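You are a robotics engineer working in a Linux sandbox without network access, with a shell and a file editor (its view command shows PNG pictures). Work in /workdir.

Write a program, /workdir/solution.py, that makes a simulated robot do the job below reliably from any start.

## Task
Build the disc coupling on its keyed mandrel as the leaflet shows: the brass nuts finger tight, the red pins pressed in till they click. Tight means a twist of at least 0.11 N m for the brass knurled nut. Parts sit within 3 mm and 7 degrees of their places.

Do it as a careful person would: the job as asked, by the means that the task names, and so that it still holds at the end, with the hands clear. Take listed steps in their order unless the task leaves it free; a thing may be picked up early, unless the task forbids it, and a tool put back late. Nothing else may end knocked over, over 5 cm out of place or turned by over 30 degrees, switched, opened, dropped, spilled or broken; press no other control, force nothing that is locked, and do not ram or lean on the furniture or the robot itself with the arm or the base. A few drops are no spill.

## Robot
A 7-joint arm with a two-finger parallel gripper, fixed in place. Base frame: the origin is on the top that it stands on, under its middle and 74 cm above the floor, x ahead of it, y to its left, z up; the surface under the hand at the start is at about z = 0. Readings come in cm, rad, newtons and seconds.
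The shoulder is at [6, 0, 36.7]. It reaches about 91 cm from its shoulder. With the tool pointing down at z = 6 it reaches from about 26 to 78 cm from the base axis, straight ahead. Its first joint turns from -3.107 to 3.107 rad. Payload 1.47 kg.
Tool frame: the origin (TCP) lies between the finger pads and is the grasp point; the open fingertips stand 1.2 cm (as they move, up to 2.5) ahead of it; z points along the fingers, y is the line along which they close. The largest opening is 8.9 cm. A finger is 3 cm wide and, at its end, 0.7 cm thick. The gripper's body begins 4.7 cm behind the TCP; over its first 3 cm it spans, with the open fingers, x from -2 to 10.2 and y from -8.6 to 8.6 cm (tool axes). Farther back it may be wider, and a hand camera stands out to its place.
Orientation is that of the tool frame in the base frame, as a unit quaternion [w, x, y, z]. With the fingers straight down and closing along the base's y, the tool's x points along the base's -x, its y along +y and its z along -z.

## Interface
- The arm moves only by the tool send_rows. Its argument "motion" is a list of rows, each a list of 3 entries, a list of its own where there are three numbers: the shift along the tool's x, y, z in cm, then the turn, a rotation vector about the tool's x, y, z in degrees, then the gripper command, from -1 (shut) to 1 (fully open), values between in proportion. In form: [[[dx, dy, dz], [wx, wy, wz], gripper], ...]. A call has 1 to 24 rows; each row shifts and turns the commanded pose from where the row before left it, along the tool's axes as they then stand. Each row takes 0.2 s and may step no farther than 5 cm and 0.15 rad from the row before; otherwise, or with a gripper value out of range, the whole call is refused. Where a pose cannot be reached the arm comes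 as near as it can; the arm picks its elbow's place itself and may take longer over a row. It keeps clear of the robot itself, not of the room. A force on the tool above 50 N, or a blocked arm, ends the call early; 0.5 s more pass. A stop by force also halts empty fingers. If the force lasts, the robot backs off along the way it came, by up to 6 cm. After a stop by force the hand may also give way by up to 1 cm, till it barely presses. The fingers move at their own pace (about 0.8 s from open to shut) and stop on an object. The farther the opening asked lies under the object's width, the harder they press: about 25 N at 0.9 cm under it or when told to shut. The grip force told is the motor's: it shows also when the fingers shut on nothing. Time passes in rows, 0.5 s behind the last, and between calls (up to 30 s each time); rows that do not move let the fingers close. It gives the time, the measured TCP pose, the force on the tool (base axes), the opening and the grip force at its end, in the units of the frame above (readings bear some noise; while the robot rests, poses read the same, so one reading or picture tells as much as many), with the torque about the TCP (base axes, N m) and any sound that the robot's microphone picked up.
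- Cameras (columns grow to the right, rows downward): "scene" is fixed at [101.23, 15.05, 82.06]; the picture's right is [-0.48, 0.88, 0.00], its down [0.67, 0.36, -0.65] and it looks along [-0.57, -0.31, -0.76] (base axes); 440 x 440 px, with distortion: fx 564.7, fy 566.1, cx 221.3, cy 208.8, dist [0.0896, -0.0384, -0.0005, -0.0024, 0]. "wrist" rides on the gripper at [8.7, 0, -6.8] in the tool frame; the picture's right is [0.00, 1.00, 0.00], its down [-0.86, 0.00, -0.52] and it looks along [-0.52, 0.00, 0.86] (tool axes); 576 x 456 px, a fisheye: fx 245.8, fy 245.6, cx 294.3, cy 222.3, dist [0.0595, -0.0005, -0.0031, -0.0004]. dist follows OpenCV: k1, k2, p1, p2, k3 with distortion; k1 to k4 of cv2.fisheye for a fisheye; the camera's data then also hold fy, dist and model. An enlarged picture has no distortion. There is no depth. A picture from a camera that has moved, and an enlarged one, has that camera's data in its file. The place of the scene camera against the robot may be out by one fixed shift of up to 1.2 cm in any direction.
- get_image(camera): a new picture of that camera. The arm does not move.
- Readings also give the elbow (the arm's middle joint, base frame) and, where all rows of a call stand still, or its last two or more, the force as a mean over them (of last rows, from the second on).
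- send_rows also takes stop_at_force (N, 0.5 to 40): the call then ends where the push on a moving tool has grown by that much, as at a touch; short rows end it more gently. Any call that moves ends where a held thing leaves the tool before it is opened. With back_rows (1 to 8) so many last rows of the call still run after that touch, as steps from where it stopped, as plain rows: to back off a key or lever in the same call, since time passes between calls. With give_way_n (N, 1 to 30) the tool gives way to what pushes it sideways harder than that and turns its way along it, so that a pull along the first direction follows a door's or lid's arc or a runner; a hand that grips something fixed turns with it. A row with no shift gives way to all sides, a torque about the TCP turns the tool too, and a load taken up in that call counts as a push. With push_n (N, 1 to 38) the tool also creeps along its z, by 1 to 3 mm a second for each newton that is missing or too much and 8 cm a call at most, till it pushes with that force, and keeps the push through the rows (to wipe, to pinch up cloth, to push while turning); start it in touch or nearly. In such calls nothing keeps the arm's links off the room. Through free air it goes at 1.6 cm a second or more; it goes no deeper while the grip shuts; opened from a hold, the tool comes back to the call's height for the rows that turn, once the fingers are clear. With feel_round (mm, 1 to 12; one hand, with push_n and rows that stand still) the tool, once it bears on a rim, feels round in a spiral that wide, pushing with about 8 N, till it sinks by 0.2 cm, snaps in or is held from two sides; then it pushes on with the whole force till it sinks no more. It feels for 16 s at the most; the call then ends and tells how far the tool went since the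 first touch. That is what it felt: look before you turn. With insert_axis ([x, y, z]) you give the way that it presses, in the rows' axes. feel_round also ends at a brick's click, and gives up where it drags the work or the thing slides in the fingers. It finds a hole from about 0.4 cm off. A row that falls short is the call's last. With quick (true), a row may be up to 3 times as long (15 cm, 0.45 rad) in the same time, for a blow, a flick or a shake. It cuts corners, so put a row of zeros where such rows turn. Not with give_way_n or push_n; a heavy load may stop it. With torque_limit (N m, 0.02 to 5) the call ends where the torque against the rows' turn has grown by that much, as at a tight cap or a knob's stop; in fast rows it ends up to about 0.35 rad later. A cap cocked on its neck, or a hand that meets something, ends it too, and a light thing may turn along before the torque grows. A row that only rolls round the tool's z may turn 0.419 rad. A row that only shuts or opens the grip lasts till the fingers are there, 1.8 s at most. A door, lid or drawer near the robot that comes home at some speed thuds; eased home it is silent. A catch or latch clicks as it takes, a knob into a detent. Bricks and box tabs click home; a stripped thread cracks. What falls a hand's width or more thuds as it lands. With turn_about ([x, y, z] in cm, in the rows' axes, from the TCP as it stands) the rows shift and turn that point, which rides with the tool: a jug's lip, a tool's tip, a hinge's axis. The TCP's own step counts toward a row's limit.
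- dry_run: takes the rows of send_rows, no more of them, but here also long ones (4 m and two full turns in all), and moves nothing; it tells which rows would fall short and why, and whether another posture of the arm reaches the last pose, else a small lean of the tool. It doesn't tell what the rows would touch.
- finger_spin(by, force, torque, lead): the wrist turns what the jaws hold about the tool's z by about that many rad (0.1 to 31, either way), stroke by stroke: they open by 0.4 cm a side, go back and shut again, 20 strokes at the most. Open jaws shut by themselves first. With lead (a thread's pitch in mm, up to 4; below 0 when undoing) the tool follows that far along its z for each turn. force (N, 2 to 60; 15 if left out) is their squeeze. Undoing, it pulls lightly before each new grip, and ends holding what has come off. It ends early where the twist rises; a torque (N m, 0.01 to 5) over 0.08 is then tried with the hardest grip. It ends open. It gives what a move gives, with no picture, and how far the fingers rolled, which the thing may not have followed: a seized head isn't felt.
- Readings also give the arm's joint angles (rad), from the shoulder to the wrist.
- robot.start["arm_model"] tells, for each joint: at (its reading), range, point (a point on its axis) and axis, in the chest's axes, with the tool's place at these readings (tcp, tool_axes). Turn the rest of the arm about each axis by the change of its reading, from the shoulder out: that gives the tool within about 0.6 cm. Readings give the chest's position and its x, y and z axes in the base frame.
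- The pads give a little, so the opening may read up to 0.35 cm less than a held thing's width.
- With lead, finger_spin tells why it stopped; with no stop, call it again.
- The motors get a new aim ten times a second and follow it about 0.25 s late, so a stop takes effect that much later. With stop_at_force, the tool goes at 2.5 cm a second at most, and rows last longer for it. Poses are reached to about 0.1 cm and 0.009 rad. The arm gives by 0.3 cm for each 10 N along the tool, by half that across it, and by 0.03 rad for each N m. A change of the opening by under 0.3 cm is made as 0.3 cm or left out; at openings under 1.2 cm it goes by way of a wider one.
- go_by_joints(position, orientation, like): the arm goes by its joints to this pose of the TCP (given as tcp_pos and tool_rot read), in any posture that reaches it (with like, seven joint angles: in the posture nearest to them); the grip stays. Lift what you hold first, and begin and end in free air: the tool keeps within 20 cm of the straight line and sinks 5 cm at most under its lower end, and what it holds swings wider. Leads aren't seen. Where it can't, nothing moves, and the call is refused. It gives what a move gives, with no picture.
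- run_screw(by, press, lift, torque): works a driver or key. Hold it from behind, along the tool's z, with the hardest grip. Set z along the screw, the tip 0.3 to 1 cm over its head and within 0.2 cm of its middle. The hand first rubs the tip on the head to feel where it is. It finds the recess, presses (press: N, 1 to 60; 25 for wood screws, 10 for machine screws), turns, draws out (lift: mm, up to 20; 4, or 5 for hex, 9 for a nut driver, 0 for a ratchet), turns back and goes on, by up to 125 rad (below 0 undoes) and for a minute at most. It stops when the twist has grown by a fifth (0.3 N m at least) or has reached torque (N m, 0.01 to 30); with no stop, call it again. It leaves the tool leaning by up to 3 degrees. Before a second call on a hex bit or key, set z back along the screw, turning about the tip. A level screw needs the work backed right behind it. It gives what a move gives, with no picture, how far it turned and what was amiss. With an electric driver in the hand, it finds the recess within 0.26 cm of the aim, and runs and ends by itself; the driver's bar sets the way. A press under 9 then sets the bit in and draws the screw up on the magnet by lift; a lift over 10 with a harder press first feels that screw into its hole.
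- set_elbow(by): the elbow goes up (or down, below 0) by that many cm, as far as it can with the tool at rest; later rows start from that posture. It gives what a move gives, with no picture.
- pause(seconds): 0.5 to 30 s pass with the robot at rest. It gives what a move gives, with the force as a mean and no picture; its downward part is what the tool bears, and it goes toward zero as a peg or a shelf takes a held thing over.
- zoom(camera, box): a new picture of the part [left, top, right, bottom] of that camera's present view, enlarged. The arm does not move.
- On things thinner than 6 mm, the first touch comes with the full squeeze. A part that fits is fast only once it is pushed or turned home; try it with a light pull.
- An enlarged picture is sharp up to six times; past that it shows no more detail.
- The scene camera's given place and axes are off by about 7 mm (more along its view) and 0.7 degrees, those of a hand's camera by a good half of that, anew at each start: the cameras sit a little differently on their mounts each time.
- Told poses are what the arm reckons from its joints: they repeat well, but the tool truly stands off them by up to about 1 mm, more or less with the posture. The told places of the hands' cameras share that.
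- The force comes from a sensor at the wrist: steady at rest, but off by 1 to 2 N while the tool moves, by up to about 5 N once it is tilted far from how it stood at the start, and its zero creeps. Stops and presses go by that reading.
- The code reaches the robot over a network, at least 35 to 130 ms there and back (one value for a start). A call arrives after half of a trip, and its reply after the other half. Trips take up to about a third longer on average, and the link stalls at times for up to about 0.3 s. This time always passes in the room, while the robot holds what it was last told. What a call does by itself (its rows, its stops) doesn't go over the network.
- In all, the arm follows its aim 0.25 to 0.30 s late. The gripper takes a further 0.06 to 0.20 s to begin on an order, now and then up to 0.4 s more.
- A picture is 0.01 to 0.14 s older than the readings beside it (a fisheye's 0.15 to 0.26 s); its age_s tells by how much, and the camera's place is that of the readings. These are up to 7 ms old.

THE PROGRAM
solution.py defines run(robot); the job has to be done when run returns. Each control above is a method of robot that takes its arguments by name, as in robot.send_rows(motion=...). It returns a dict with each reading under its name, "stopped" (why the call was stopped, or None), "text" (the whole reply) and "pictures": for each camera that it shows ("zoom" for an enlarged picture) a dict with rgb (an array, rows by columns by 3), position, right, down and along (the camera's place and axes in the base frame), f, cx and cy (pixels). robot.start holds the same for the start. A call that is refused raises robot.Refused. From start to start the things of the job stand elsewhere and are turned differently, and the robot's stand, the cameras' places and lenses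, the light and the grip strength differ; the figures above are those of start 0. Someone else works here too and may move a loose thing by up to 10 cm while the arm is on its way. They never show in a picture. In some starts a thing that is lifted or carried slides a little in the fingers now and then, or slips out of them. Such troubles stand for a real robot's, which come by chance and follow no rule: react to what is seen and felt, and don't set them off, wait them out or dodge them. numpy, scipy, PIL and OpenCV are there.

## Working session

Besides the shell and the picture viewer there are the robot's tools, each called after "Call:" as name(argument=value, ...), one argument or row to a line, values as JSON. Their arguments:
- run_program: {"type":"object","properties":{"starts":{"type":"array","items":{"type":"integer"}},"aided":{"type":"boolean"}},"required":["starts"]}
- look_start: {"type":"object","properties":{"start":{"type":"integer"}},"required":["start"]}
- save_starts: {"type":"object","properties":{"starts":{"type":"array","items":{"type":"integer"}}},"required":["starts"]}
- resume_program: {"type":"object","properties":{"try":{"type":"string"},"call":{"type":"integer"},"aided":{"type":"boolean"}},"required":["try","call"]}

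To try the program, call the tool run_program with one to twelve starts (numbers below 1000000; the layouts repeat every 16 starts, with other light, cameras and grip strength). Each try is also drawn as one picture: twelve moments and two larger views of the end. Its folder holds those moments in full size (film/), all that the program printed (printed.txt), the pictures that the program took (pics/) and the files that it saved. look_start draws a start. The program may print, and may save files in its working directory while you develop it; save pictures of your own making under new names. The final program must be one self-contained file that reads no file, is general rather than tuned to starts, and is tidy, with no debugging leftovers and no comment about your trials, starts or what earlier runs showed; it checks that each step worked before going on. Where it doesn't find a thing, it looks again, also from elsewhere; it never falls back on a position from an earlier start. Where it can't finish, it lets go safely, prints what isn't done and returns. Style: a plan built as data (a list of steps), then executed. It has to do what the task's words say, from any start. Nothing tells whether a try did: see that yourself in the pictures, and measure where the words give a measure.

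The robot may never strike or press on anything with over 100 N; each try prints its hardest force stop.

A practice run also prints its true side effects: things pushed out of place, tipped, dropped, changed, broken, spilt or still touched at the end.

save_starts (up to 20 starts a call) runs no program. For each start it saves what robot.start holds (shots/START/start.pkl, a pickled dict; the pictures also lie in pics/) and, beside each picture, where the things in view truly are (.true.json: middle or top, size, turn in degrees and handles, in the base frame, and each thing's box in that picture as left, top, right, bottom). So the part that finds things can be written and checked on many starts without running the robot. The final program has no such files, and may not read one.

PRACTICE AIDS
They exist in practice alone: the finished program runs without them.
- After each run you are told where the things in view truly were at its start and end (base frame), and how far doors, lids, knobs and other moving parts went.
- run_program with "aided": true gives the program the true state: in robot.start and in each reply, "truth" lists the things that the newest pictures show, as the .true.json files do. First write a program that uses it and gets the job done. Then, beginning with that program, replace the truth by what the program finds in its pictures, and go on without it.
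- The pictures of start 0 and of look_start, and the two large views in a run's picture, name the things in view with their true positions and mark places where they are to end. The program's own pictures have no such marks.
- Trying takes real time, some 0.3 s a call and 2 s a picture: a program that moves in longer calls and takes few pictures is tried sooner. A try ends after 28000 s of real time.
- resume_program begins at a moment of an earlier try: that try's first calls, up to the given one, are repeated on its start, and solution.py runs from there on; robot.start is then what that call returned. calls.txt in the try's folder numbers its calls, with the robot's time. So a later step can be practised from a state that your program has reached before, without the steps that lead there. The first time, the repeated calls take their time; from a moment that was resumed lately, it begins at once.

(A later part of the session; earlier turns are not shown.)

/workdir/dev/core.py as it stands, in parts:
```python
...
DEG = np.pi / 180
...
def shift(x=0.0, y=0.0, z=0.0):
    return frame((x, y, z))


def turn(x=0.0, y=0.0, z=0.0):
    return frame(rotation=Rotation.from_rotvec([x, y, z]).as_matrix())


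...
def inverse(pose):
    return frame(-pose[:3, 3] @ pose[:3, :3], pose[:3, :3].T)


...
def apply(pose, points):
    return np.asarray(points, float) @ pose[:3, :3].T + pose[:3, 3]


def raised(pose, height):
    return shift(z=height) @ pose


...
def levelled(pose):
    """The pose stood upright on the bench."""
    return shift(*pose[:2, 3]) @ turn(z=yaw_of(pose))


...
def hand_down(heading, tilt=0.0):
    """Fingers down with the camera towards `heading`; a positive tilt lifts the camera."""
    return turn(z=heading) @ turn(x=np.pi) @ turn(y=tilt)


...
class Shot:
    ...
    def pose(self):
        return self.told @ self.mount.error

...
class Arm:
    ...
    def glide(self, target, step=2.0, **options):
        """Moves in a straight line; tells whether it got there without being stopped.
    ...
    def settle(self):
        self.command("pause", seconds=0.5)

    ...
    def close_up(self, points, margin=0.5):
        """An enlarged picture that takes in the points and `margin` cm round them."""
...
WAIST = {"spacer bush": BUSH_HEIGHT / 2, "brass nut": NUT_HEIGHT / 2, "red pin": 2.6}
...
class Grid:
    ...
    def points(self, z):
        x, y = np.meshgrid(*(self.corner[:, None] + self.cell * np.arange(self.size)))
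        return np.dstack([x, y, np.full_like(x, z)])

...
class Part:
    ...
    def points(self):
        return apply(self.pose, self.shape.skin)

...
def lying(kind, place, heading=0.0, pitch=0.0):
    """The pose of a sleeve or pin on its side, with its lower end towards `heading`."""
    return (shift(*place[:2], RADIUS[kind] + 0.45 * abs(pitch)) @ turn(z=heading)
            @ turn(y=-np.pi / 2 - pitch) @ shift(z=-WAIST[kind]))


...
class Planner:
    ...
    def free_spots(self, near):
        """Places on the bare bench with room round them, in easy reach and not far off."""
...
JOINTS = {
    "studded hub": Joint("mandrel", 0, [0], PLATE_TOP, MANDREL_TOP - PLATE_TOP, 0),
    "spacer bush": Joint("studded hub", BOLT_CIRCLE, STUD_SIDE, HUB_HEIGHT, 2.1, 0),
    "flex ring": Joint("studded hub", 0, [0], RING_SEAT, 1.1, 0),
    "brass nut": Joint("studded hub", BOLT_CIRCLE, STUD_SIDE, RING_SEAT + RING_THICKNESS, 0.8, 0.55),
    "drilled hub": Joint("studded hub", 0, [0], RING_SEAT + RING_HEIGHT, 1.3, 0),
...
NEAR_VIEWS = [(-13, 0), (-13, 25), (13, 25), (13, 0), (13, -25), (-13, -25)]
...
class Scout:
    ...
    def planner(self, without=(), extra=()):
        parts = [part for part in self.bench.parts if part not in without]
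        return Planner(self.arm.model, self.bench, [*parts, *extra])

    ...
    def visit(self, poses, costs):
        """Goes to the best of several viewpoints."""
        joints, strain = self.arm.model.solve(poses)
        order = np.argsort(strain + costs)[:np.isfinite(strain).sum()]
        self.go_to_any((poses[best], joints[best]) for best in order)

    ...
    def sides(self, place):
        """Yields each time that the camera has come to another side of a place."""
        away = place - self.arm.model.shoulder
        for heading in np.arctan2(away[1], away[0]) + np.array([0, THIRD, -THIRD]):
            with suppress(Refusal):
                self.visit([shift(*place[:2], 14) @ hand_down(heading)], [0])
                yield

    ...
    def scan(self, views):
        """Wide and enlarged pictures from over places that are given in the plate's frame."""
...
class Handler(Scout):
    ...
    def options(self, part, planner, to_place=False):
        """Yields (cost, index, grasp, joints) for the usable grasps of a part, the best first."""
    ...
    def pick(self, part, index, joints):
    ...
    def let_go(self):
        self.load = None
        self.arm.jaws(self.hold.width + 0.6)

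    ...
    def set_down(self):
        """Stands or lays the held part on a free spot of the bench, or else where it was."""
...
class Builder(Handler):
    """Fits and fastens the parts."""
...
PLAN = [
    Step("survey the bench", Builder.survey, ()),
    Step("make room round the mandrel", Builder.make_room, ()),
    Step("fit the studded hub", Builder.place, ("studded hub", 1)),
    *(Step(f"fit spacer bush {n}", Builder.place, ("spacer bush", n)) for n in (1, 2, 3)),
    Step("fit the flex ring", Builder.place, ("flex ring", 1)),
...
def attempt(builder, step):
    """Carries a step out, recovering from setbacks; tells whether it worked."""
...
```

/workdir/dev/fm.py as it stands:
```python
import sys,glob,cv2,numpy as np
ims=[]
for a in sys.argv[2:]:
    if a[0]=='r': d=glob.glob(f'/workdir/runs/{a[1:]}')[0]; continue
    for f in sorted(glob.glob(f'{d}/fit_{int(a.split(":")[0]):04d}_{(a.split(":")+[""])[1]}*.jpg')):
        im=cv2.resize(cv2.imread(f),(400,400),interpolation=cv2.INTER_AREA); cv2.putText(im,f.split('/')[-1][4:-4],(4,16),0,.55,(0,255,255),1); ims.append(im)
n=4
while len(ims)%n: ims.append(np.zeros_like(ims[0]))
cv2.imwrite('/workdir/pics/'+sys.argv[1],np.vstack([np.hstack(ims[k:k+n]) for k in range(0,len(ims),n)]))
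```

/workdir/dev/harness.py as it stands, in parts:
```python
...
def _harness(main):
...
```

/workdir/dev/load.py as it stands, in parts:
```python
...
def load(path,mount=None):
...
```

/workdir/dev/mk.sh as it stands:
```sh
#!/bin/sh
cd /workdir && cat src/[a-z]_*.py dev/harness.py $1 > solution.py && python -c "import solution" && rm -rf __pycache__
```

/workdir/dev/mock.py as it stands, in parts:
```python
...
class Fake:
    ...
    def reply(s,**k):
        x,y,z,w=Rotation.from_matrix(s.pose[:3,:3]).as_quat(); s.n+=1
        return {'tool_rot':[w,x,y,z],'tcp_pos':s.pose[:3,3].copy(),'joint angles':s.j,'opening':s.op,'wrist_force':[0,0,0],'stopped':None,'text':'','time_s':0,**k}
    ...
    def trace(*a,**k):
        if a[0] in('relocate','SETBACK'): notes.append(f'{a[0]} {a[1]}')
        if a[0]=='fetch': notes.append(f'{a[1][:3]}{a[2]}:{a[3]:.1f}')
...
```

```bash
cd /workdir; grep -h "spin\|STEP tighten\|sighting brass" runs/015_start0/trace.txt runs/015_start6/trace.txt | cut -c1-250 | head -42; grep -h "press \|entered" runs/015_start0/trace.txt | tail -9| cut -c1-120
```

```text
226 spin [47.49 -19.24 8.71] [-0.07 -0.33 0.24] 315.90 fingers rolled: 6.283 | strokes: 4
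230 sighting brass nut 1.00 [0.00 0.00 -0.00 0.001 -0.001 -0.000] height 0.55
230 STEP tighten brass nut 1
234 sighting brass nut 0.97 [-0.00 -0.00 0.00 -0.000 0.000 0.000] height 0.55
237 spin [47.21 -19.06 8.53] [-0.08 0.00 0.22] 388.90 fingers rolled: 18.5 | strokes: 7
239 spin [47.16 -19.10 8.06] [0.09 0.20 0.21] 459.70 fingers rolled: 14.05 | strokes: 7
241 spin [47.14 -19.09 8.21] [0.03 0.21 0.33] 537.80 fingers rolled: 9.512 | strokes: 10
243 STOPPED finger_spin it turns too hard, or the strokes slip, at about 0.15 N m [47.2, -19.1, 8.27] 2.52
243 spin [47.20 -19.10 8.27] [0.26 0.09 0.14] 567.20 fingers rolled: 1.623 | strokes: 4 | stopped: it turns too hard, or the strokes slip, at about 0.15 N m
247 sighting brass nut 0.99 [0.00 0.00 -0.49 -0.001 -0.003 -0.000] height 0.06
274 spin [50.98 -13.71 8.61] [-0.23 0.20 0.12] 622.50 fingers rolled: 6.283 | strokes: 3
278 sighting brass nut 0.85 [0.01 0.00 0.00 -0.003 0.003 0.000] height 0.55
278 STEP tighten brass nut 2
284 sighting brass nut 0.89 [0.02 0.01 -0.02 -0.007 0.007 0.000] height 0.54
287 spin [51.03 -13.72 8.51] [-0.19 0.07 -0.01] 701.10 fingers rolled: 19.897 | strokes: 7
289 STOPPED finger_spin it turns too hard, or the strokes slip, at about 0.15 N m [50.99, -13.61, 7.99] 2.48
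289 spin [50.99 -13.61 7.99] [-0.07 0.23 -0.12] 781.60 fingers rolled: 12.723 | strokes: 8 | stopped: it turns too hard, or the strokes slip, at about 0.15 N m
293 sighting brass nut 1.00 [0.00 0.01 -0.47 -0.006 -0.006 0.000] height 0.07
338 spin [44.45 -13.10 8.49] [0.11 0.17 0.02] 863.50 fingers rolled: 6.283 | strokes: 3
342 sighting brass nut 0.93 [-0.00 0.00 -0.00 -0.002 -0.001 0.000] height 0.55
342 STEP tighten brass nut 3
348 sighting brass nut 0.94 [-0.00 0.00 0.00 0.004 -0.006 -0.000] height 0.55
351 spin [44.43 -13.12 8.48] [-0.21 0.40 0.34] 940.00 fingers rolled: 18.326 | strokes: 7
353 STOPPED finger_spin it turns too hard, or the strokes slip, at about 0.15 N m [44.35, -13.21, 8.09] 2.52
353 spin [44.35 -13.21 8.09] [-0.01 -0.05 0.09] 1010.20 fingers rolled: 13.683 | strokes: 7 | stopped: it turns too hard, or the strokes slip, at about 0.15 N m
357 sighting brass nut 0.81 [-0.00 -0.00 -0.53 -0.001 -0.009 -0.000] height 0.02
268 spin [23.57 57.74 8.52] [0.56 -0.54 -0.10] 378.60 fingers rolled: 6.283 | strokes: 3
272 sighting brass nut 0.71 [0.00 -0.02 -0.02 0.008 -0.001 0.000] height 0.53
272 STEP tighten brass nut 1
276 sighting brass nut 0.87 [0.01 -0.01 0.00 0.002 0.002 0.000] height 0.53
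279 spin [23.71 57.69 8.58] [0.36 -0.43 -0.21] 450.10 fingers rolled: 17.279 | strokes: 7
281 spin [23.96 57.87 8.17] [0.29 -0.55 -0.15] 520.10 fingers rolled: 15.394 | strokes: 7
283 spin [23.97 57.89 7.99] [0.28 -0.67 -0.19] 595.50 fingers rolled: 10.804 | strokes: 8
285 STOPPED finger_spin the twist at the wrist rose to the torque asked for [23.91, 57.9, 8.23] 2.48
285 spin [23.91 57.90 8.23] [0.24 -0.92 -0.31] 648.70 fingers rolled: 5.253 | strokes: 7 | stopped: the twist at the wrist rose to the torque asked for
289 sighting brass nut 0.85 [0.01 -0.01 -0.47 0.001 0.009 -0.000] height 0.06
315 spin [30.12 55.70 8.55] [0.26 -0.78 -0.31] 708.90 fingers rolled: 6.283 | strokes: 4
319 sighting brass nut 0.97 [-0.00 0.00 -0.01 -0.000 -0.003 0.000] height 0.54
319 STEP tighten brass nut 2
323 sighting brass nut 0.76 [-0.00 0.00 0.00 -0.000 -0.002 -0.000] height 0.55
326 spin [30.06 55.67 8.57] [0.55 -0.23 -0.58] 781.00 fingers rolled: 18.5 | strokes: 7
328 spin [29.96 55.68 8.26] [0.34 -0.61 0.06] 850.80 fingers rolled: 14.05 | strokes: 7
442 STEP press red pin 1
450 press 20 [0.09 -0.04 -0.99] 1.06 [-0.70 0.30 1.20] snap stopped in row 20: the force on the tool changed by as much 
502 entered [0.04 0.06 1.96] [-0.90 0.50 -0.90] stopped in row 7: the force on the tool changed by as much as was asked;
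508 entered [0.03 -0.02 1.08] [-1.00 0.80 1.70] None
512 STEP press red pin 2
520 press 20 [0.09 -0.03 -1.03] 1.09 [-0.80 0.20 1.90] snap stopped in row 21: the force on the tool changed by as much 
572 entered [-0.02 -0.01 1.06] [-0.20 0.50 2.30] None
576 STEP press red pin 3
584 press 20 [-0.02 0.00 -1.02] 1.10 [-0.80 0.40 0.30] snap stopped in row 20: the force on the tool changed by as much 
```

```bash
cd /workdir; sed -n '/^15[0-9] /,/^181 /p' runs/015_start6/trace.txt | cut -c1-150;  sed -n '/^48[0-9] /,/^512 /p' runs/015_start0/trace.txt | cut -c1-150; python dev/fm.py a.png r015_start6 161 162 165 166 172 r015_start0 155 159 494 498 499 505 r015_start11 608 650 733 753
```

```text
152 at grasp [0.02 -0.01 -0.01 0.000 0.003 -0.001] [0.50 -0.40 -0.10]
153 shut 1.40 1.40 [0.27 -0.27 -0.22]
154 lifted [0.50 -0.40 0.00] 1.40
161 held spacer bush 0.86 [0.08 -0.04 -0.09 0.000 0.018 0.001] [-0.01 -0.04 -0.00 0.001 0.001 0.001] 1.40
162 stack studded hub 0.72 [-0.10 -0.00 0.07 -0.000 0.000 -0.010]
165 held spacer bush 0.93 [0.10 0.03 -0.10 -0.000 0.019 -0.001] [0.01 0.03 -0.01 0.000 0.001 -0.001] 1.40
166 stack studded hub 0.70 [-0.05 0.08 0.13 0.001 -0.001 0.011]
168 poised [-0.00 -0.02 2.38] [0.40 -0.10 -0.40]
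169 entered [0.10 0.07 1.73] [0.10 -0.60 0.50] stopped in row 12: the force on the tool changed by as much as was asked; the commanded pose now lies o
172 held spacer bush 0.81 [0.10 0.00 -0.16 -0.001 -0.249 -0.003] [0.10 0.00 -0.16 -0.001 -0.249 -0.003] 1.40
174 poised [-0.08 0.03 2.33] [0.50 -0.50 0.00]
175 entered [-0.08 -0.04 0.88] [0.30 -0.40 -0.10] None
176 lowered [-0.06 0.03 0.21] [-0.10 -0.80 0.90] stopped in row 5: the force on the tool changed by as much as was asked; the commanded pose now lies 
180 stack studded hub 0.68 [0.01 0.00 0.07 0.001 -0.001 0.029]
180 sighting spacer bush 0.76 [-0.02 0.00 0.09 -0.003 0.001 -0.000] height 0.09
180 STEP fit spacer bush 3
180 fetch spacer bush 1 2.84
185 pinpoint spacer bush 0.65 [0.00 -0.01 0.00]
188 at grasp [0.02 0.09 -0.03 -0.003 0.002 -0.003] [0.50 -0.50 0.00]
189 shut 1.40 1.40 [0.44 -0.27 0.06]
190 lifted [0.60 -0.60 -0.60] 1.40
197 held spacer bush 0.92 [-0.01 -0.02 -0.07 -0.001 0.015 0.000] [-0.07 -0.02 -0.01 -0.001 0.002 -0.000] 1.40
198 stack studded hub 0.72 [-0.01 0.01 0.03 -0.000 -0.000 -0.002]
201 held spacer bush 0.88 [0.09 -0.04 -0.08 -0.000 0.013 0.003] [0.02 -0.03 -0.01 -0.000 0.001 0.002] 1.40
202 stack studded hub 0.65 [-0.03 0.02 0.05 0.000 -0.000 -0.003]
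204 poised [0.05 0.07 2.35] [0.50 -0.50 -0.10]
205 entered [0.01 0.03 1.25] [-0.40 -2.60 4.40] None
206 lowered [0.01 0.02 -0.03] [-0.10 -2.50 3.80] None
210 stack studded hub 0.68 [-0.04 0.03 0.04 -0.000 -0.001 0.003]
210 sighting spacer bush 0.82 [0.01 0.01 0.07 0.006 0.004 0.000] height 0.07
210 STEP fit the flex ring
210 fetch flex ring 0 0.29
215 pinpoint flex ring 0.72 [-0.01 0.00 0.01]
218 at grasp [0.00 -0.02 0.03 -0.001 -0.002 -0.005] [0.70 -0.30 0.20]
219 shut 1.40 1.40 [0.61 -0.28 -0.09]
220 lifted [0.50 -0.30 -0.80] 1.40
227 held flex ring 0.81 [0.03 -0.01 -0.03 -0.001 0.003 0.005] [0.03 -0.01 -0.03 -0.001 0.003 0.005] 1.40
228 stack studded hub 0.72 [-0.01 0.08 0.08 -0.000 -0.000 -0.002]
231 held flex ring 0.82 [-0.02 -0.04 0.01 -0.000 -0.001 -0.001] [-0.02 -0.04 0.01 -0.000 -0.001 -0.001] 1.40
232 stack studded hub 0.70 [-0.00 0.09 0.09 -0.001 -0.000 -0.001]
234 poised [-0.00 -0.04 1.27] [0.60 -0.40 -0.50]
235 entered [-0.03 -0.01 -0.01] [0.40 -0.50 -0.70] None
236 lowered [-0.02 0.01 -0.08] [0.30 -0.60 0.80] None
238 held flex ring 0.78 [-0.00 0.03 -0.07 0.001 0.007 0.000] [-0.00 0.03 -0.07 0.000 0.007 0.000] 1.40
242 stack studded hub 0.79 [0.01 0.06 0.08 0.001 -0.001 -0.002]
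242 sighting flex ring 0.87 [0.01 0.00 0.01 0.003 -0.002 0.000] height 0.01
242 STEP start brass nut 1
242 fetch brass nut 0 0.14
246 pinpoint brass nut 0.76 [-0.04 -0.06 0.00]
249 at grasp [-0.01 0.03 0.04 0.000 0.003 0.003] [0.50 -0.60 -0.20]
250 shut 1.60 1.60 [0.51 -0.45 -0.19]
251 lifted [0.40 -0.40 -0.40] 1.60
259 held brass nut 1.00 [0.01 -0.03 -0.03 -0.000 -0.011 -0.001] [-0.01 -0.03 -0.01 -0.001 -0.003 -0.000] 1.60
260 stack studded hub 0.71 [0.02 0.03 0.08 0.000 -0.000 -0.001]
263 held brass nut 1.00 [0.03 0.00 -0.03 0.000 -0.005 0.000] [0.01 0.00 -0.01 -0.000 -0.001 0.000] 1.60
264 stack studded hub 0.71 [0.02 0.03 0.08 0.001 0.000 0.000]
266 poised [-0.00 0.05 1.02] [0.60 -0.70 -0.20]
267 entered [0.03 0.04 0.51] [0.60 -1.40 2.20] None
268 spin [23.57 57.74 8.52] [0.56 -0.54 -0.10] 378.60 fingers rolled: 6.283 | strokes: 3
272 stack studded hub 0.71 [-0.03 0.01 0.07 0.000 -0.001 -0.005]
272 sighting brass nut 0.71 [0.00 -0.02 -0.02 0.008 -0.001 0.000] height 0.53
272 STEP tighten brass nut 1
276 stack studded hub 0.69 [-0.04 0.01 0.08 0.001 0.000 0.002]
276 sighting brass nut 0.87 [0.01 -0.01 0.00 0.002 0.002 0.000] height 0.53
279 spin [23.71 57.69 8.58] [0.36 -0.43 -0.21] 450.10 fingers rolled: 17.279 | strokes: 7
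281 spin [23.96 57.87 8.17] [0.29 -0.55 -0.15] 520.10 fingers rolled: 15.394 | strokes: 7
283 spin [23.97 57.89 7.99] [0.28 -0.67 -0.19] 595.50 fingers rolled: 10.804 | strokes: 8
285 STOPPED finger_spin the twist at the wrist rose to the torque asked for [23.91, 57.9, 8.23] 2.48
285 spin [23.91 57.90 8.23] [0.24 -0.92 -0.31] 648.70 fingers rolled: 5.253 | strokes: 7 | stopped: the twist at the wrist rose to the torque asked fo
289 stack studded hub 0.60 [-0.00 0.08 0.08 -0.000 -0.000 -0.090]
289 sighting brass nut 0.85 [0.01 -0.01 -0.47 0.001 0.009 -0.000] height 0.06
289 STEP start brass nut 2
289 fetch brass nut 2 0.17
294 pinpoint brass nut 0.74 [-0.06 -0.03 0.00]
297 at grasp [0.01 -0.03 0.03 -0.003 0.001 0.002] [0.00 -0.90 -0.10]
298 shut 1.60 1.60 [0.18 -0.95 -0.19]
299 lifted [0.10 -0.70 -0.70] 1.60
306 held brass nut 0.94 [-0.01 -0.02 0.00 -0.001 -0.006 0.000] [-0.01 -0.02 0.00 -0.001 -0.002 0.000] 1.60
307 stack studded hub 0.68 [-0.01 0.05 0.07 -0.001 0.000 -0.000]
310 held brass nut 0.94 [-0.00 0.01 -0.02 0.000 -0.005 -0.000] [-0.02 0.01 -0.01 -0.000 -0.001 -0.000] 1.60
311 stack studded hub 0.65 [-0.01 0.06 0.09 -0.000 -0.000 -0.002]
313 poised [0.02 -0.02 1.11] [0.40 -0.80 -0.50]
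314 entered [-0.07 0.02 0.52] [-1.10 -1.80 2.20] None
315 spin [30.12 55.70 8.55] [0.26 -0.78 -0.31] 708.90 fingers rolled: 6.283 | strokes: 4
319 stack studded hub 0.65 [-0.03 0.04 0.05 -0.001 -0.000 0.005]
319 sighting brass nut 0.97 [-0.00 0.00 -0.01 -0.000 -0.003 0.000] height 0.54
319 STEP tighten brass nut 2
323 stack studded hub 0.67 [-0.01 0.08 0.08 0.000 0.001 0.003]
323 sighting brass nut 0.76 [-0.00 0.00 0.00 -0.000 -0.002 -0.000] height 0.55
326 spin [30.06 55.67 8.57] [0.55 -0.23 -0.58] 781.00 fingers rolled: 18.5 | strokes: 7
328 spin [29.96 55.68 8.26] [0.34 -0.61 0.06] 850.80 fingers rolled: 14.05 | strokes: 7
330 STOPPED finger_spin the twist at the wrist rose to the torque asked for [30.01, 55.63, 8.23] 2.48
330 spin [30.01 55.63 8.23] [0.42 -0.44 -0.11] 885.80 fingers rolled: 2.042 | strokes: 5 | stopped: the twist at the wrist rose to the torque asked fo
334 stack studded hub 0.52 [-0.04 0.01 0.05 0.001 0.000 0.011]
334 sighting brass nut 0.71 [-0.01 0.01 -0.53 -0.001 -0.004 -0.000] height 0.02
334 STEP start brass nut 3
334 fetch brass nut 1 0.05
340 pinpoint brass nut 0.91 [0.04 -0.06 0.00]
343 at grasp [-0.03 0.01 0.05 -0.002 0.004 -0.005] [0.20 -0.60 0.30]
344 shut 1.60 1.60 [0.11 -0.59 0.00]
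345 lifted [0.10 -0.40 -0.30] 1.60
352 held brass nut 0.91 [-0.03 -0.02 -0.04 -0.001 -0.010 -0.001] [-0.06 -0.02 -0.01 -0.001 -0.002 -0.001] 1.60
353 stack studded hub 0.69 [-0.04 0.02 0.07 -0.001 0.000 0.004]
356 held brass nut 0.97 [0.02 -0.03 0.02 -0.000 -0.007 0.000] [0.03 -0.03 0.01 -0.000 -0.002 0.000] 1.60
357 stack studded hub 0.66 [-0.05 0.02 0.06 -0.001 0.002 -0.000]
359 poised [0.05 -0.00 1.03] [0.40 -0.60 -0.30]
360 entered [0.04 -0.04 0.52] [-1.60 -4.60 5.10] None
361 spin [25.07 51.39 8.55] [0.21 -0.66 -0.14] 937.90 fingers rolled: 6.283 | strokes: 3
365 stack studded hub 0.62 [-0.01 0.06 0.01 -0.000 0.001 -0.001]
365 sighting brass nut 0.90 [0.01 -0.00 -0.00 -0.004 0.001 0.000] height 0.55
365 STEP tighten brass nut 3
371 stack studded hub 0.65 [-0.05 0.03 0.04 -0.000 0.001 -0.000]
371 sighting brass nut 0.82 [0.01 0.00 0.01 -0.001 0.003 -0.000] height 0.55
374 spin [25.04 51.42 8.52] [0.41 -0.48 -0.23] 1013.50 fingers rolled: 18.5 | strokes: 7
376 STOPPED finger_spin the twist at the wrist rose to the torque asked for [25.07, 51.48, 7.94] 2.48
376 spin [25.07 51.48 7.94] [0.63 -0.86 0.01] 1078.70 fingers rolled: 13.195 | strokes: 7 | stopped: the twist at the wrist rose to the torque asked f
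380 stack studded hub 0.61 [-0.08 0.00 0.06 -0.000 -0.001 0.054]
380 sighting brass nut 0.73 [0.01 0.00 -0.51 -0.001 0.004 -0.000] height 0.04
380 STEP fit the drilled hub
380 fetch drilled hub 0 1.59
385 pinpoint drilled hub 0.82 [-0.02 -0.04 0.00]
388 at grasp [-0.00 0.00 -0.07 0.001 -0.002 0.001] [0.30 -0.60 -0.10]
389 shut 3.79 3.80 [0.29 -0.60 0.19]
390 lifted [0.20 -0.60 -3.10] 3.79
396 held drilled hub 0.80 [0.04 -0.06 -0.08 -0.000 0.004 -0.003] [0.02 -0.06 -0.06 -0.001 0.001 -0.004] 3.79
397 stack studded hub 0.71 [-0.10 -0.03 0.07 -0.000 0.000 0.002]
400 held drilled hub 0.87 [0.02 0.03 -0.03 0.000 0.004 0.002] [0.01 0.04 -0.02 0.000 0.002 0.001] 3.79
401 stack studded hub 0.66 [-0.09 -0.03 0.08 -0.001 0.001 -0.001]
403 poised [0.00 0.03 1.47] [0.50 -0.50 -2.90]
404 entered [0.05 0.02 0.23] [0.30 -0.40 -2.70] None
405 lowered [0.02 0.02 -0.00] [0.90 -2.40 0.00] None
407 held drilled hub 0.89 [0.01 0.02 0.01 0.000 -0.001 -0.000] [0.01 0.02 0.01 0.000 -0.001 -0.000] 3.79
411 stack studded hub 0.74 [-0.07 -0.03 0.08 -0.002 -0.001 0.001]
411 sighting drilled hub 0.81 [0.00 0.02 0.01 0.002 -0.002 -0.005] height 0.01
411 STEP insert red pin 1
411 fetch red pin 0 1.12
417 pinpoint red pin 0.82 [-0.15 -0.09 -0.00]
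420 at grasp [-0.03 0.03 -0.01 0.003 -0.001 -0.001] [0.20 -0.60 0.00]
421 shut 1.40 1.40 [-0.07 -0.69 0.19]
422 lifted [0.20 -0.40 -0.10] 1.40
431 held red pin 0.95 [0.05 0.00 0.01 -0.001 -0.005 0.005] [0.05 0.00 0.00 -0.000 -0.002 0.005] 1.40
432 stack drilled hub 0.95 [0.02 0.03 0.05 -0.001 0.000 -0.003]
435 held red pin 0.89 [0.01 0.00 0.03 -0.000 -0.004 0.002] [0.03 0.00 0.01 -0.000 -0.002 0.001] 1.40
436 stack drilled hub 0.90 [0.01 0.03 0.04 -0.001 0.001 -0.000]
438 poised [0.05 -0.01 2.23] [0.40 -0.40 0.00]
439 entered [0.06 0.03 1.04] [-0.30 -1.30 2.70] None
443 stack drilled hub 0.87 [0.01 0.03 0.02 -0.001 0.002 0.014]
443 sighting red pin 0.93 [-0.00 -0.01 0.00 -0.007 0.007 0.000] height 1.10
443 STEP press red pin 1
448 stack drilled hub 0.84 [-0.06 0.02 0.04 -0.001 0.000 -0.001]
448 sighting red pin 0.87 [-0.00 -0.01 0.02 -0.007 0.005 0.000] height 1.12
451 HEARD snap
451 press 20 [0.10 0.04 -1.16] 1.12 [-0.20 -0.60 1.30] snap stopped in row 24: the force on the tool changed by as much as was asked; the commanded po
455 stack drilled hub 0.72 [-0.03 0.00 0.02 -0.001 0.000 0.018]
455 sighting red pin 0.71 [-0.00 -0.01 -1.03 -0.000 -0.002 0.000] height 0.09
455 STEP insert red pin 2
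455 relocate red pin [49.74 68.28 0.70]
460 pinpoint red pin 0.87 [-0.02 0.03 -0.00]
463 at grasp [0.03 -0.00 0.01 -0.003 -0.001 -0.003] [-0.30 -0.20 0.10]
464 shut 3.19 3.20 [-0.13 -0.27 0.11]
465 lifted [0.40 -0.60 -0.70] 3.19
473 set down red pin [0.01 0.00 -0.03] [0.60 -0.20 2.00] None [41.08 47.25 3.01]
476 fetch red pin 2 0.98
483 pinpoint red pin 0.90 [0.14 -0.17 -0.00]
486 at grasp [-0.08 0.02 -0.00 -0.000 0.002 0.003] [0.00 -0.40 0.00]
487 shut 1.36 1.40 [0.17 -0.60 0.36]
488 lifted [0.00 -0.40 -0.40] 1.36
496 held red pin 0.98 [0.03 -0.00 0.01 -0.001 -0.006 0.010] [0.04 -0.00 0.00 -0.001 -0.002 0.009] 1.36
497 stack drilled hub 0.82 [-0.06 -0.01 0.00 -0.001 -0.000 -0.006]
500 held red pin 0.96 [0.04 0.00 -0.02 -0.000 -0.002 -0.001] [0.02 0.01 -0.01 -0.000 -0.001 -0.001] 1.36
501 stack drilled hub 0.87 [-0.09 -0.03 0.01 0.002 -0.001 0.002]
503 poised [0.02 -0.01 2.24] [0.20 -0.30 -0.20]
504 entered [-0.03 0.04 1.29] [-0.40 -2.80 5.30] None
508 stack drilled hub 0.70 [-0.10 -0.03 0.03 0.001 -0.000 -0.003]
508 sighting red pin 0.93 [0.00 0.00 0.40 -0.001 -0.001 -0.000] height 1.50
512 stack drilled hub 0.78 [-0.07 0.00 0.02 -0.000 -0.002 -0.000]
512 sighting red pin 0.77 [-0.00 -0.00 0.00 -0.001 0.002 -0.000] height 1.50
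516 stack drilled hub 0.84 [-0.03 0.00 0.01 0.000 -0.001 0.001]
516 sighting red pin 0.78 [-0.00 -0.00 -0.02 -0.003 0.003 -0.000] height 1.47
521 stack drilled hub 0.83 [-0.06 -0.00 0.04 -0.002 0.000 -0.001]
521 sighting red pin 0.90 [-0.01 -0.00 0.00 -0.002 -0.002 0.000] height 1.48
521 SETBACK the red pin has not gone all the way on
521 fetch red pin 1 1.43
527 pinpoint red pin 0.93 [-0.01 0.03 0.00]
530 at grasp [0.01 -0.05 -0.03 0.000 -0.000 0.003] [0.20 -0.40 -0.10]
531 shut 1.40 1.40 [0.33 -0.44 -0.06]
532 lifted [0.10 -0.40 -0.20] 1.40
539 held red pin 0.73 [-0.07 -0.04 -0.06 -0.007 0.006 0.021] [-0.10 -0.03 -0.02 -0.006 0.001 0.019] 1.40
540 stack drilled hub 0.96 [-0.08 0.02 0.05 0.000 0.000 0.009]
543 held red pin 0.81 [0.09 -0.01 -0.05 -0.004 -0.001 0.008] [0.05 -0.01 -0.02 -0.004 0.000 0.008] 1.40
544 stack drilled hub 0.91 [-0.08 0.02 0.05 -0.001 -0.000 0.001]
546 poised [-0.02 0.01 2.32] [0.00 -0.50 -0.10]
547 entered [-0.01 0.05 1.22] [-0.50 -2.00 4.50] None
551 stack drilled hub 0.60 [-0.02 -0.03 -0.01 0.001 -0.000 0.013]
551 sighting red pin 0.72 [0.00 0.01 0.17 -0.007 -0.007 -0.000] height 1.27
551 STEP press red pin 2
555 stack drilled hub 0.67 [-0.07 0.01 0.03 -0.001 -0.000 -0.023]
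555 sighting red pin 0.29 [-0.01 0.01 0.28 -0.009 -0.004 0.000] height 1.55
557 stack drilled hub 0.66 [-0.07 0.00 0.04 -0.001 -0.000 -0.000]
557 sighting red pin 0.33 [-0.01 0.00 1.42 -0.005 -0.003 0.000] height 2.70
560 stack drilled hub 0.65 [-0.05 -0.00 0.04 -0.001 -0.002 0.004]
560 sighting red pin 0.64 [-0.02 -0.01 -0.35 0.011 -0.016 0.000] height 0.92
560 SETBACK the red pin is hard to make out
564 stack drilled hub 0.65 [-0.06 0.01 0.01 -0.001 0.000 -0.005]
564 sighting red pin 0.31 [0.00 -0.00 0.71 0.001 0.000 -0.000] height 1.64
566 stack drilled hub 0.68 [-0.06 0.01 0.02 -0.001 0.000 0.000]
566 sighting red pin 0.27 [-0.00 0.00 0.71 -0.004 -0.004 0.000] height 1.64
569 stack drilled hub 0.63 [-0.06 -0.01 0.02 -0.000 -0.002 0.004]
569 sighting red pin 0.63 [-0.02 -0.01 -0.01 0.014 -0.015 0.000] height 0.91
569 SETBACK the red pin is hard to make out
573 stack drilled hub 0.67 [-0.07 0.00 0.02 -0.001 0.000 -0.004]
573 sighting red pin 0.28 [0.00 -0.01 0.89 0.003 -0.001 0.000] height 1.80
575 stack drilled hub 0.67 [-0.07 0.00 0.02 -0.001 0.000 0.000]
575 sighting red pin 0.23 [-0.00 -0.00 0.79 -0.001 -0.002 0.000] height 1.70
578 stack drilled hub 0.69 [-0.05 -0.02 0.00 0.002 -0.003 0.013]
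578 sighting red pin 0.64 [-0.00 0.00 -0.00 0.004 -0.005 0.000] height 0.91
578 SETBACK the red pin is hard to make out
582 stack drilled hub 0.66 [-0.06 -0.02 0.04 -0.001 0.000 -0.014]
582 sighting red pin 0.26 [-0.00 0.00 0.80 -0.003 -0.004 0.000] height 1.71
584 stack drilled hub 0.66 [-0.06 -0.02 0.03 -0.001 0.000 -0.000]
584 sighting red pin 0.29 [-0.00 0.00 0.80 -0.003 -0.004 0.000] height 1.71
587 stack drilled hub 0.67 [-0.05 -0.03 0.00 0.002 -0.003 0.014]
587 sighting red pin 0.66 [-0.00 -0.00 -0.02 0.003 -0.005 0.000] height 0.88
587 SETBACK the red pin is hard to make out
591 stack drilled hub 0.66 [-0.08 -0.01 0.03 -0.001 0.000 -0.013]
591 sighting red pin 0.28 [0.00 -0.01 0.94 0.006 0.002 -0.000] height 1.82
593 stack drilled hub 0.67 [-0.08 -0.01 0.04 -0.000 0.000 0.001]
593 sighting red pin 0.31 [-0.00 0.00 0.78 -0.002 -0.005 0.000] height 1.66
596 stack drilled hub 0.64 [-0.07 -0.02 0.03 -0.001 -0.002 0.003]
596 sighting red pin 0.61 [-0.02 -0.01 0.04 0.012 -0.016 0.000] height 0.92
596 SETBACK the red pin is hard to make out
481 pinpoint red pin 0.75 [0.07 0.01 0.00]
484 at grasp [0.01 -0.04 -0.01 -0.002 0.001 0.003] [-0.40 0.50 -0.20]
485 shut 1.39 1.40 [-0.34 0.31 0.08]
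486 lifted [-0.40 0.40 0.00] 1.39
494 held red pin 0.92 [0.01 -0.03 0.06 0.002 0.006 0.004] [0.05 -0.03 0.03 0.002 0.002 0.005] 1.39
495 stack drilled hub 0.87 [-0.06 0.00 0.00 0.002 -0.002 0.001]
498 held red pin 0.79 [-0.02 -0.00 -0.16 0.000 0.016 -0.000] [-0.16 0.00 -0.01 -0.001 0.001 0.008] 1.39
499 stack drilled hub 0.87 [-0.04 0.02 -0.01 0.002 -0.003 -0.000]
501 poised [0.06 -0.01 2.27] [-0.50 0.20 -0.80]
502 entered [0.04 0.06 1.96] [-0.90 0.50 -0.90] stopped in row 7: the force on the tool changed by as much as was asked; the commanded pose now lies o
505 held red pin 0.82 [0.17 -0.04 0.04 0.003 -0.074 -0.011] [0.17 -0.04 0.04 0.003 -0.074 -0.011] 1.39
507 poised [-0.00 -0.02 2.29] [-0.60 0.40 -0.80]
508 entered [0.03 -0.02 1.08] [-1.00 0.80 1.70] None
512 stack drilled hub 0.75 [-0.02 0.02 0.04 0.001 -0.002 0.003]
```

View /workdir/pics/a.png

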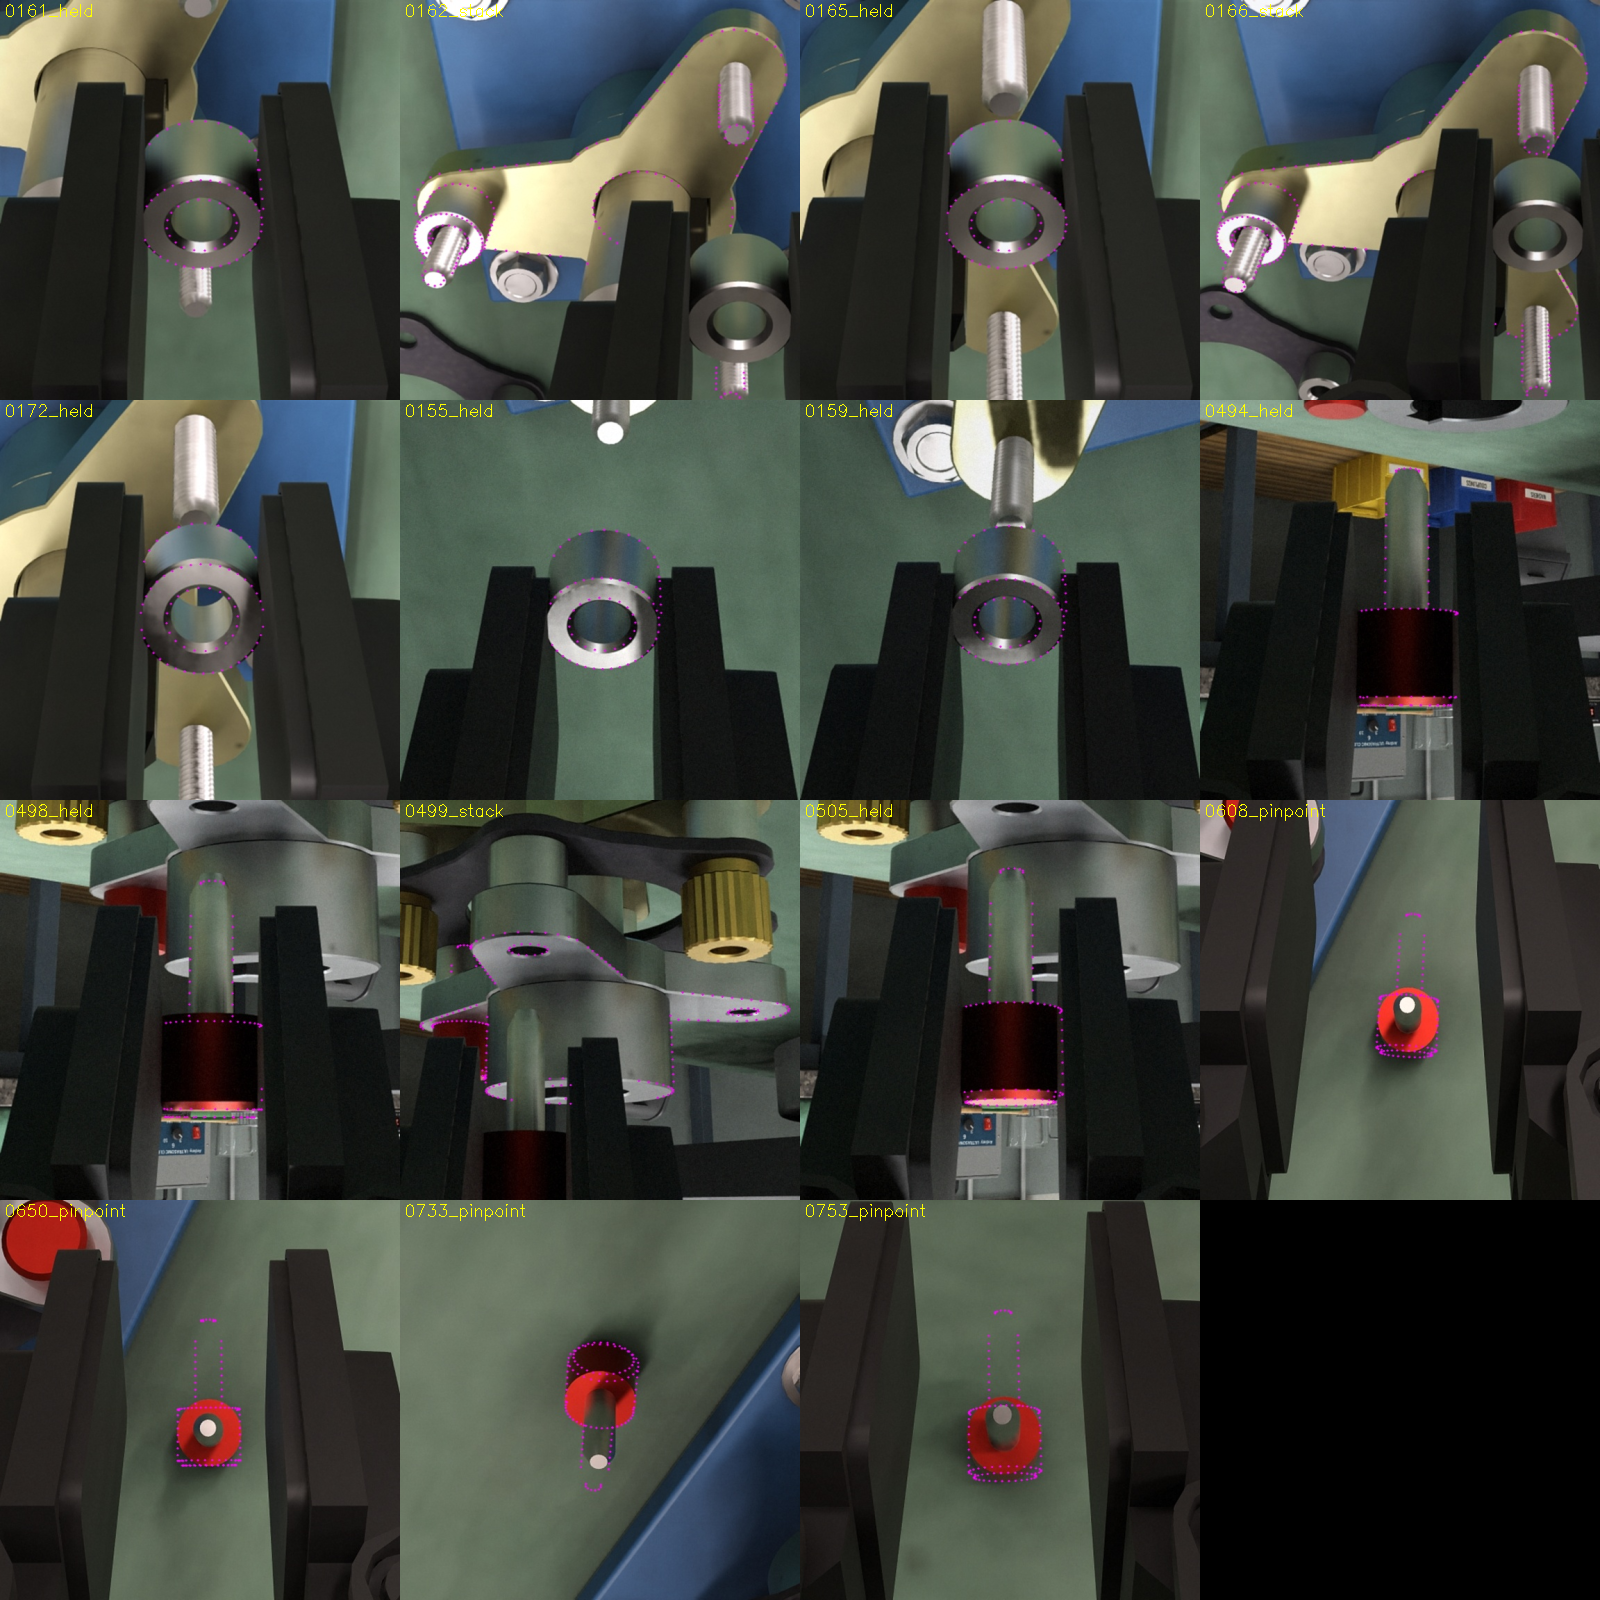

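```bash
cd /workdir/dev; python - <<'EOF'
import pickle
log=pickle.load(open('/workdir/runs/015_start11/log.pkl','rb'))
for i in (57,106,559,608):
    t=log[i][2]['truth']; t=t.get('things',t) if isinstance(t,dict) else t
    for th in t:
        if ('studded' in th['name'] and i<200) or ('pin' in th['name'] and 'block' not in th['name'] and i>200 and th['centre'][2]<3): print(i,th)
for i in (57,69,70): print(log[i][0],[v['rgb'].shape for v in log[i][2].get('pictures',{}).values()])
print([ (i,l[0],list(l[2]['pictures'].values())[0]['rgb'].shape, round(list(l[2]['pictures'].values())[0]['f'])) for i,l in enumerate(log[:30]) if l[0] in('zoom',)])
EOF
cat > t7.py <<'EOF'


def truths(builder):
    t = builder.arm.robot.log[-1][2].get("truth") or []
    return t.get("things", []) if isinstance(t, dict) else t


def main(robot):
    b = Builder(robot)
    arm = b.arm
    attempt(b, PLAN[0])
    trace("STEP", PLAN[1].name, builder=b)
    seen = Counter()
    for part in sorted(b.bench.loose, key=lambda p: p.kind in WAIST):
        if part.kind not in JOINTS:
            continue
        seen[part.kind] += 1
        n = seen[part.kind]
        if part.kind == "red pin" and n > 2:
            continue
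        try:
            tip = part.kind in ("spacer bush", "brass nut") and n < 3
            for cost, index, hold, joints in b.options(part, b.planner([part])):
                if not tip or (hold.pose[2, 2] < -0.999 and (inverse(hold.pose) @ part.pose)[0, 3] < -1.0):
                    break
            b.pick(part, index, joints)
            if tip and n == 1:
                b.hold = b.hold._replace(pose=b.hold.pose @ turn(y=55 * DEG))
                b.set_down()
                b.bench.loose[-1].pose = lying(part.kind, part.middle)
                continue
            if part.kind in WAIST and n == 3 or part.kind == "red pin" and n == 2:
                spot = apply(b.bench.mandrel.pose, {"spacer bush": (3, 0, 0), "brass nut": (-3, 0, 0), "red pin": (0, 3.3, 0)}[part.kind])
                poses = [shift(*spot[:2], 5) @ hand_down(h) for h in np.arange(0, 6.2, 0.5)]
                b.visit(poses, [0] * len(poses))
            elif part.kind in WAIST:
                spot = b.planner().free_spots(arm.pose[:3, 3])[0]
                poses = [shift(*spot, 5) @ hand_down(h, 20 * DEG * (n == 2)) for h in np.arange(0, 6.2, 0.5)]
                b.visit(poses, [0] * len(poses))
            else:
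                arm.glide(raised(arm.pose, 3))
            print("drop", part.kind, n, (arm.pose @ b.held)[:3, 3].round(1))
            part.pose = levelled(arm.pose @ b.held)
            b.let_go()
            b.bench.loose.append(part)
            arm.settle()
            print(arm.reply.get("heard"))
        except Setback as s:
            print("setback", part.kind, s)
            if b.load:
                b.let_go()
    trace("STEP", "scan", builder=b)
    b.scan(NEAR_VIEWS)
    found = {}
    for name, _, r in robot.log[-40:]:
        t = r.get("truth") or []
        for th in (t.get("things", []) if isinstance(t, dict) else t):
            if any(k in th["name"] for k in ("spacer", "knurled", "drive pin", "hub", "flex")):
                found[th["name"], tuple(np.round(th["centre"]))] = th
    for th in found.values():
        print(th["name"], th["centre"], th.get("size"))
    trace("STEP", "close", builder=b)
    for th in found.values():
        if ("spacer" in th["name"] or "knurled" in th["name"] or "pin" in th["name"]) and np.hypot(*(np.array(th["centre"]) - b.bench.mandrel.middle)[:2]) > 7:
            for _ in islice(b.sides(np.array(th["centre"])), 2):
                arm.close_up(np.array(th["centre"]), 3)
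    for _ in b.sides(b.bench.mandrel.middle):
        arm.close_up(b.bench.mandrel.points[::50])


run = _harness(main)
EOF
cd ..; sh dev/mk.sh dev/t7.py
```

```text
57 {'name': 'studded hub', 'centre': [51.6, -23.3, 2.5], 'size': [8.6, 7.7, 4.9], 'yaw': -141.0, 'tilt': 0, 'foot_top_z': [0.0, 4.9]}
106 {'name': 'studded hub', 'centre': [57.5, -12.9, 2.5], 'size': [8.6, 7.7, 4.9], 'yaw': 47.0, 'tilt': 0, 'foot_top_z': [0.0, 4.9]}
559 {'name': 'red drive pin', 'centre': [49.3, -5.7, 0.7], 'size': [1.4, 1.4, 3.2], 'yaw': 15.0, 'tilt': 90, 'foot_top_z': [-0.1, 1.5]}
608 {'name': 'red drive pin', 'centre': [46.7, -15.5, 1.6], 'size': [1.4, 1.4, 3.2], 'yaw': -143.0, 'tilt': 180, 'foot_top_z': [0.0, 3.2]}
zoom [(576, 576, 3)]
pause []
get_image [(456, 576, 3)]
[(5, 'zoom', (576, 576, 3), 1141), (9, 'zoom', (576, 576, 3), 514), (22, 'zoom', (576, 576, 3), 497), (26, 'zoom', (576, 576, 3), 508)]
```

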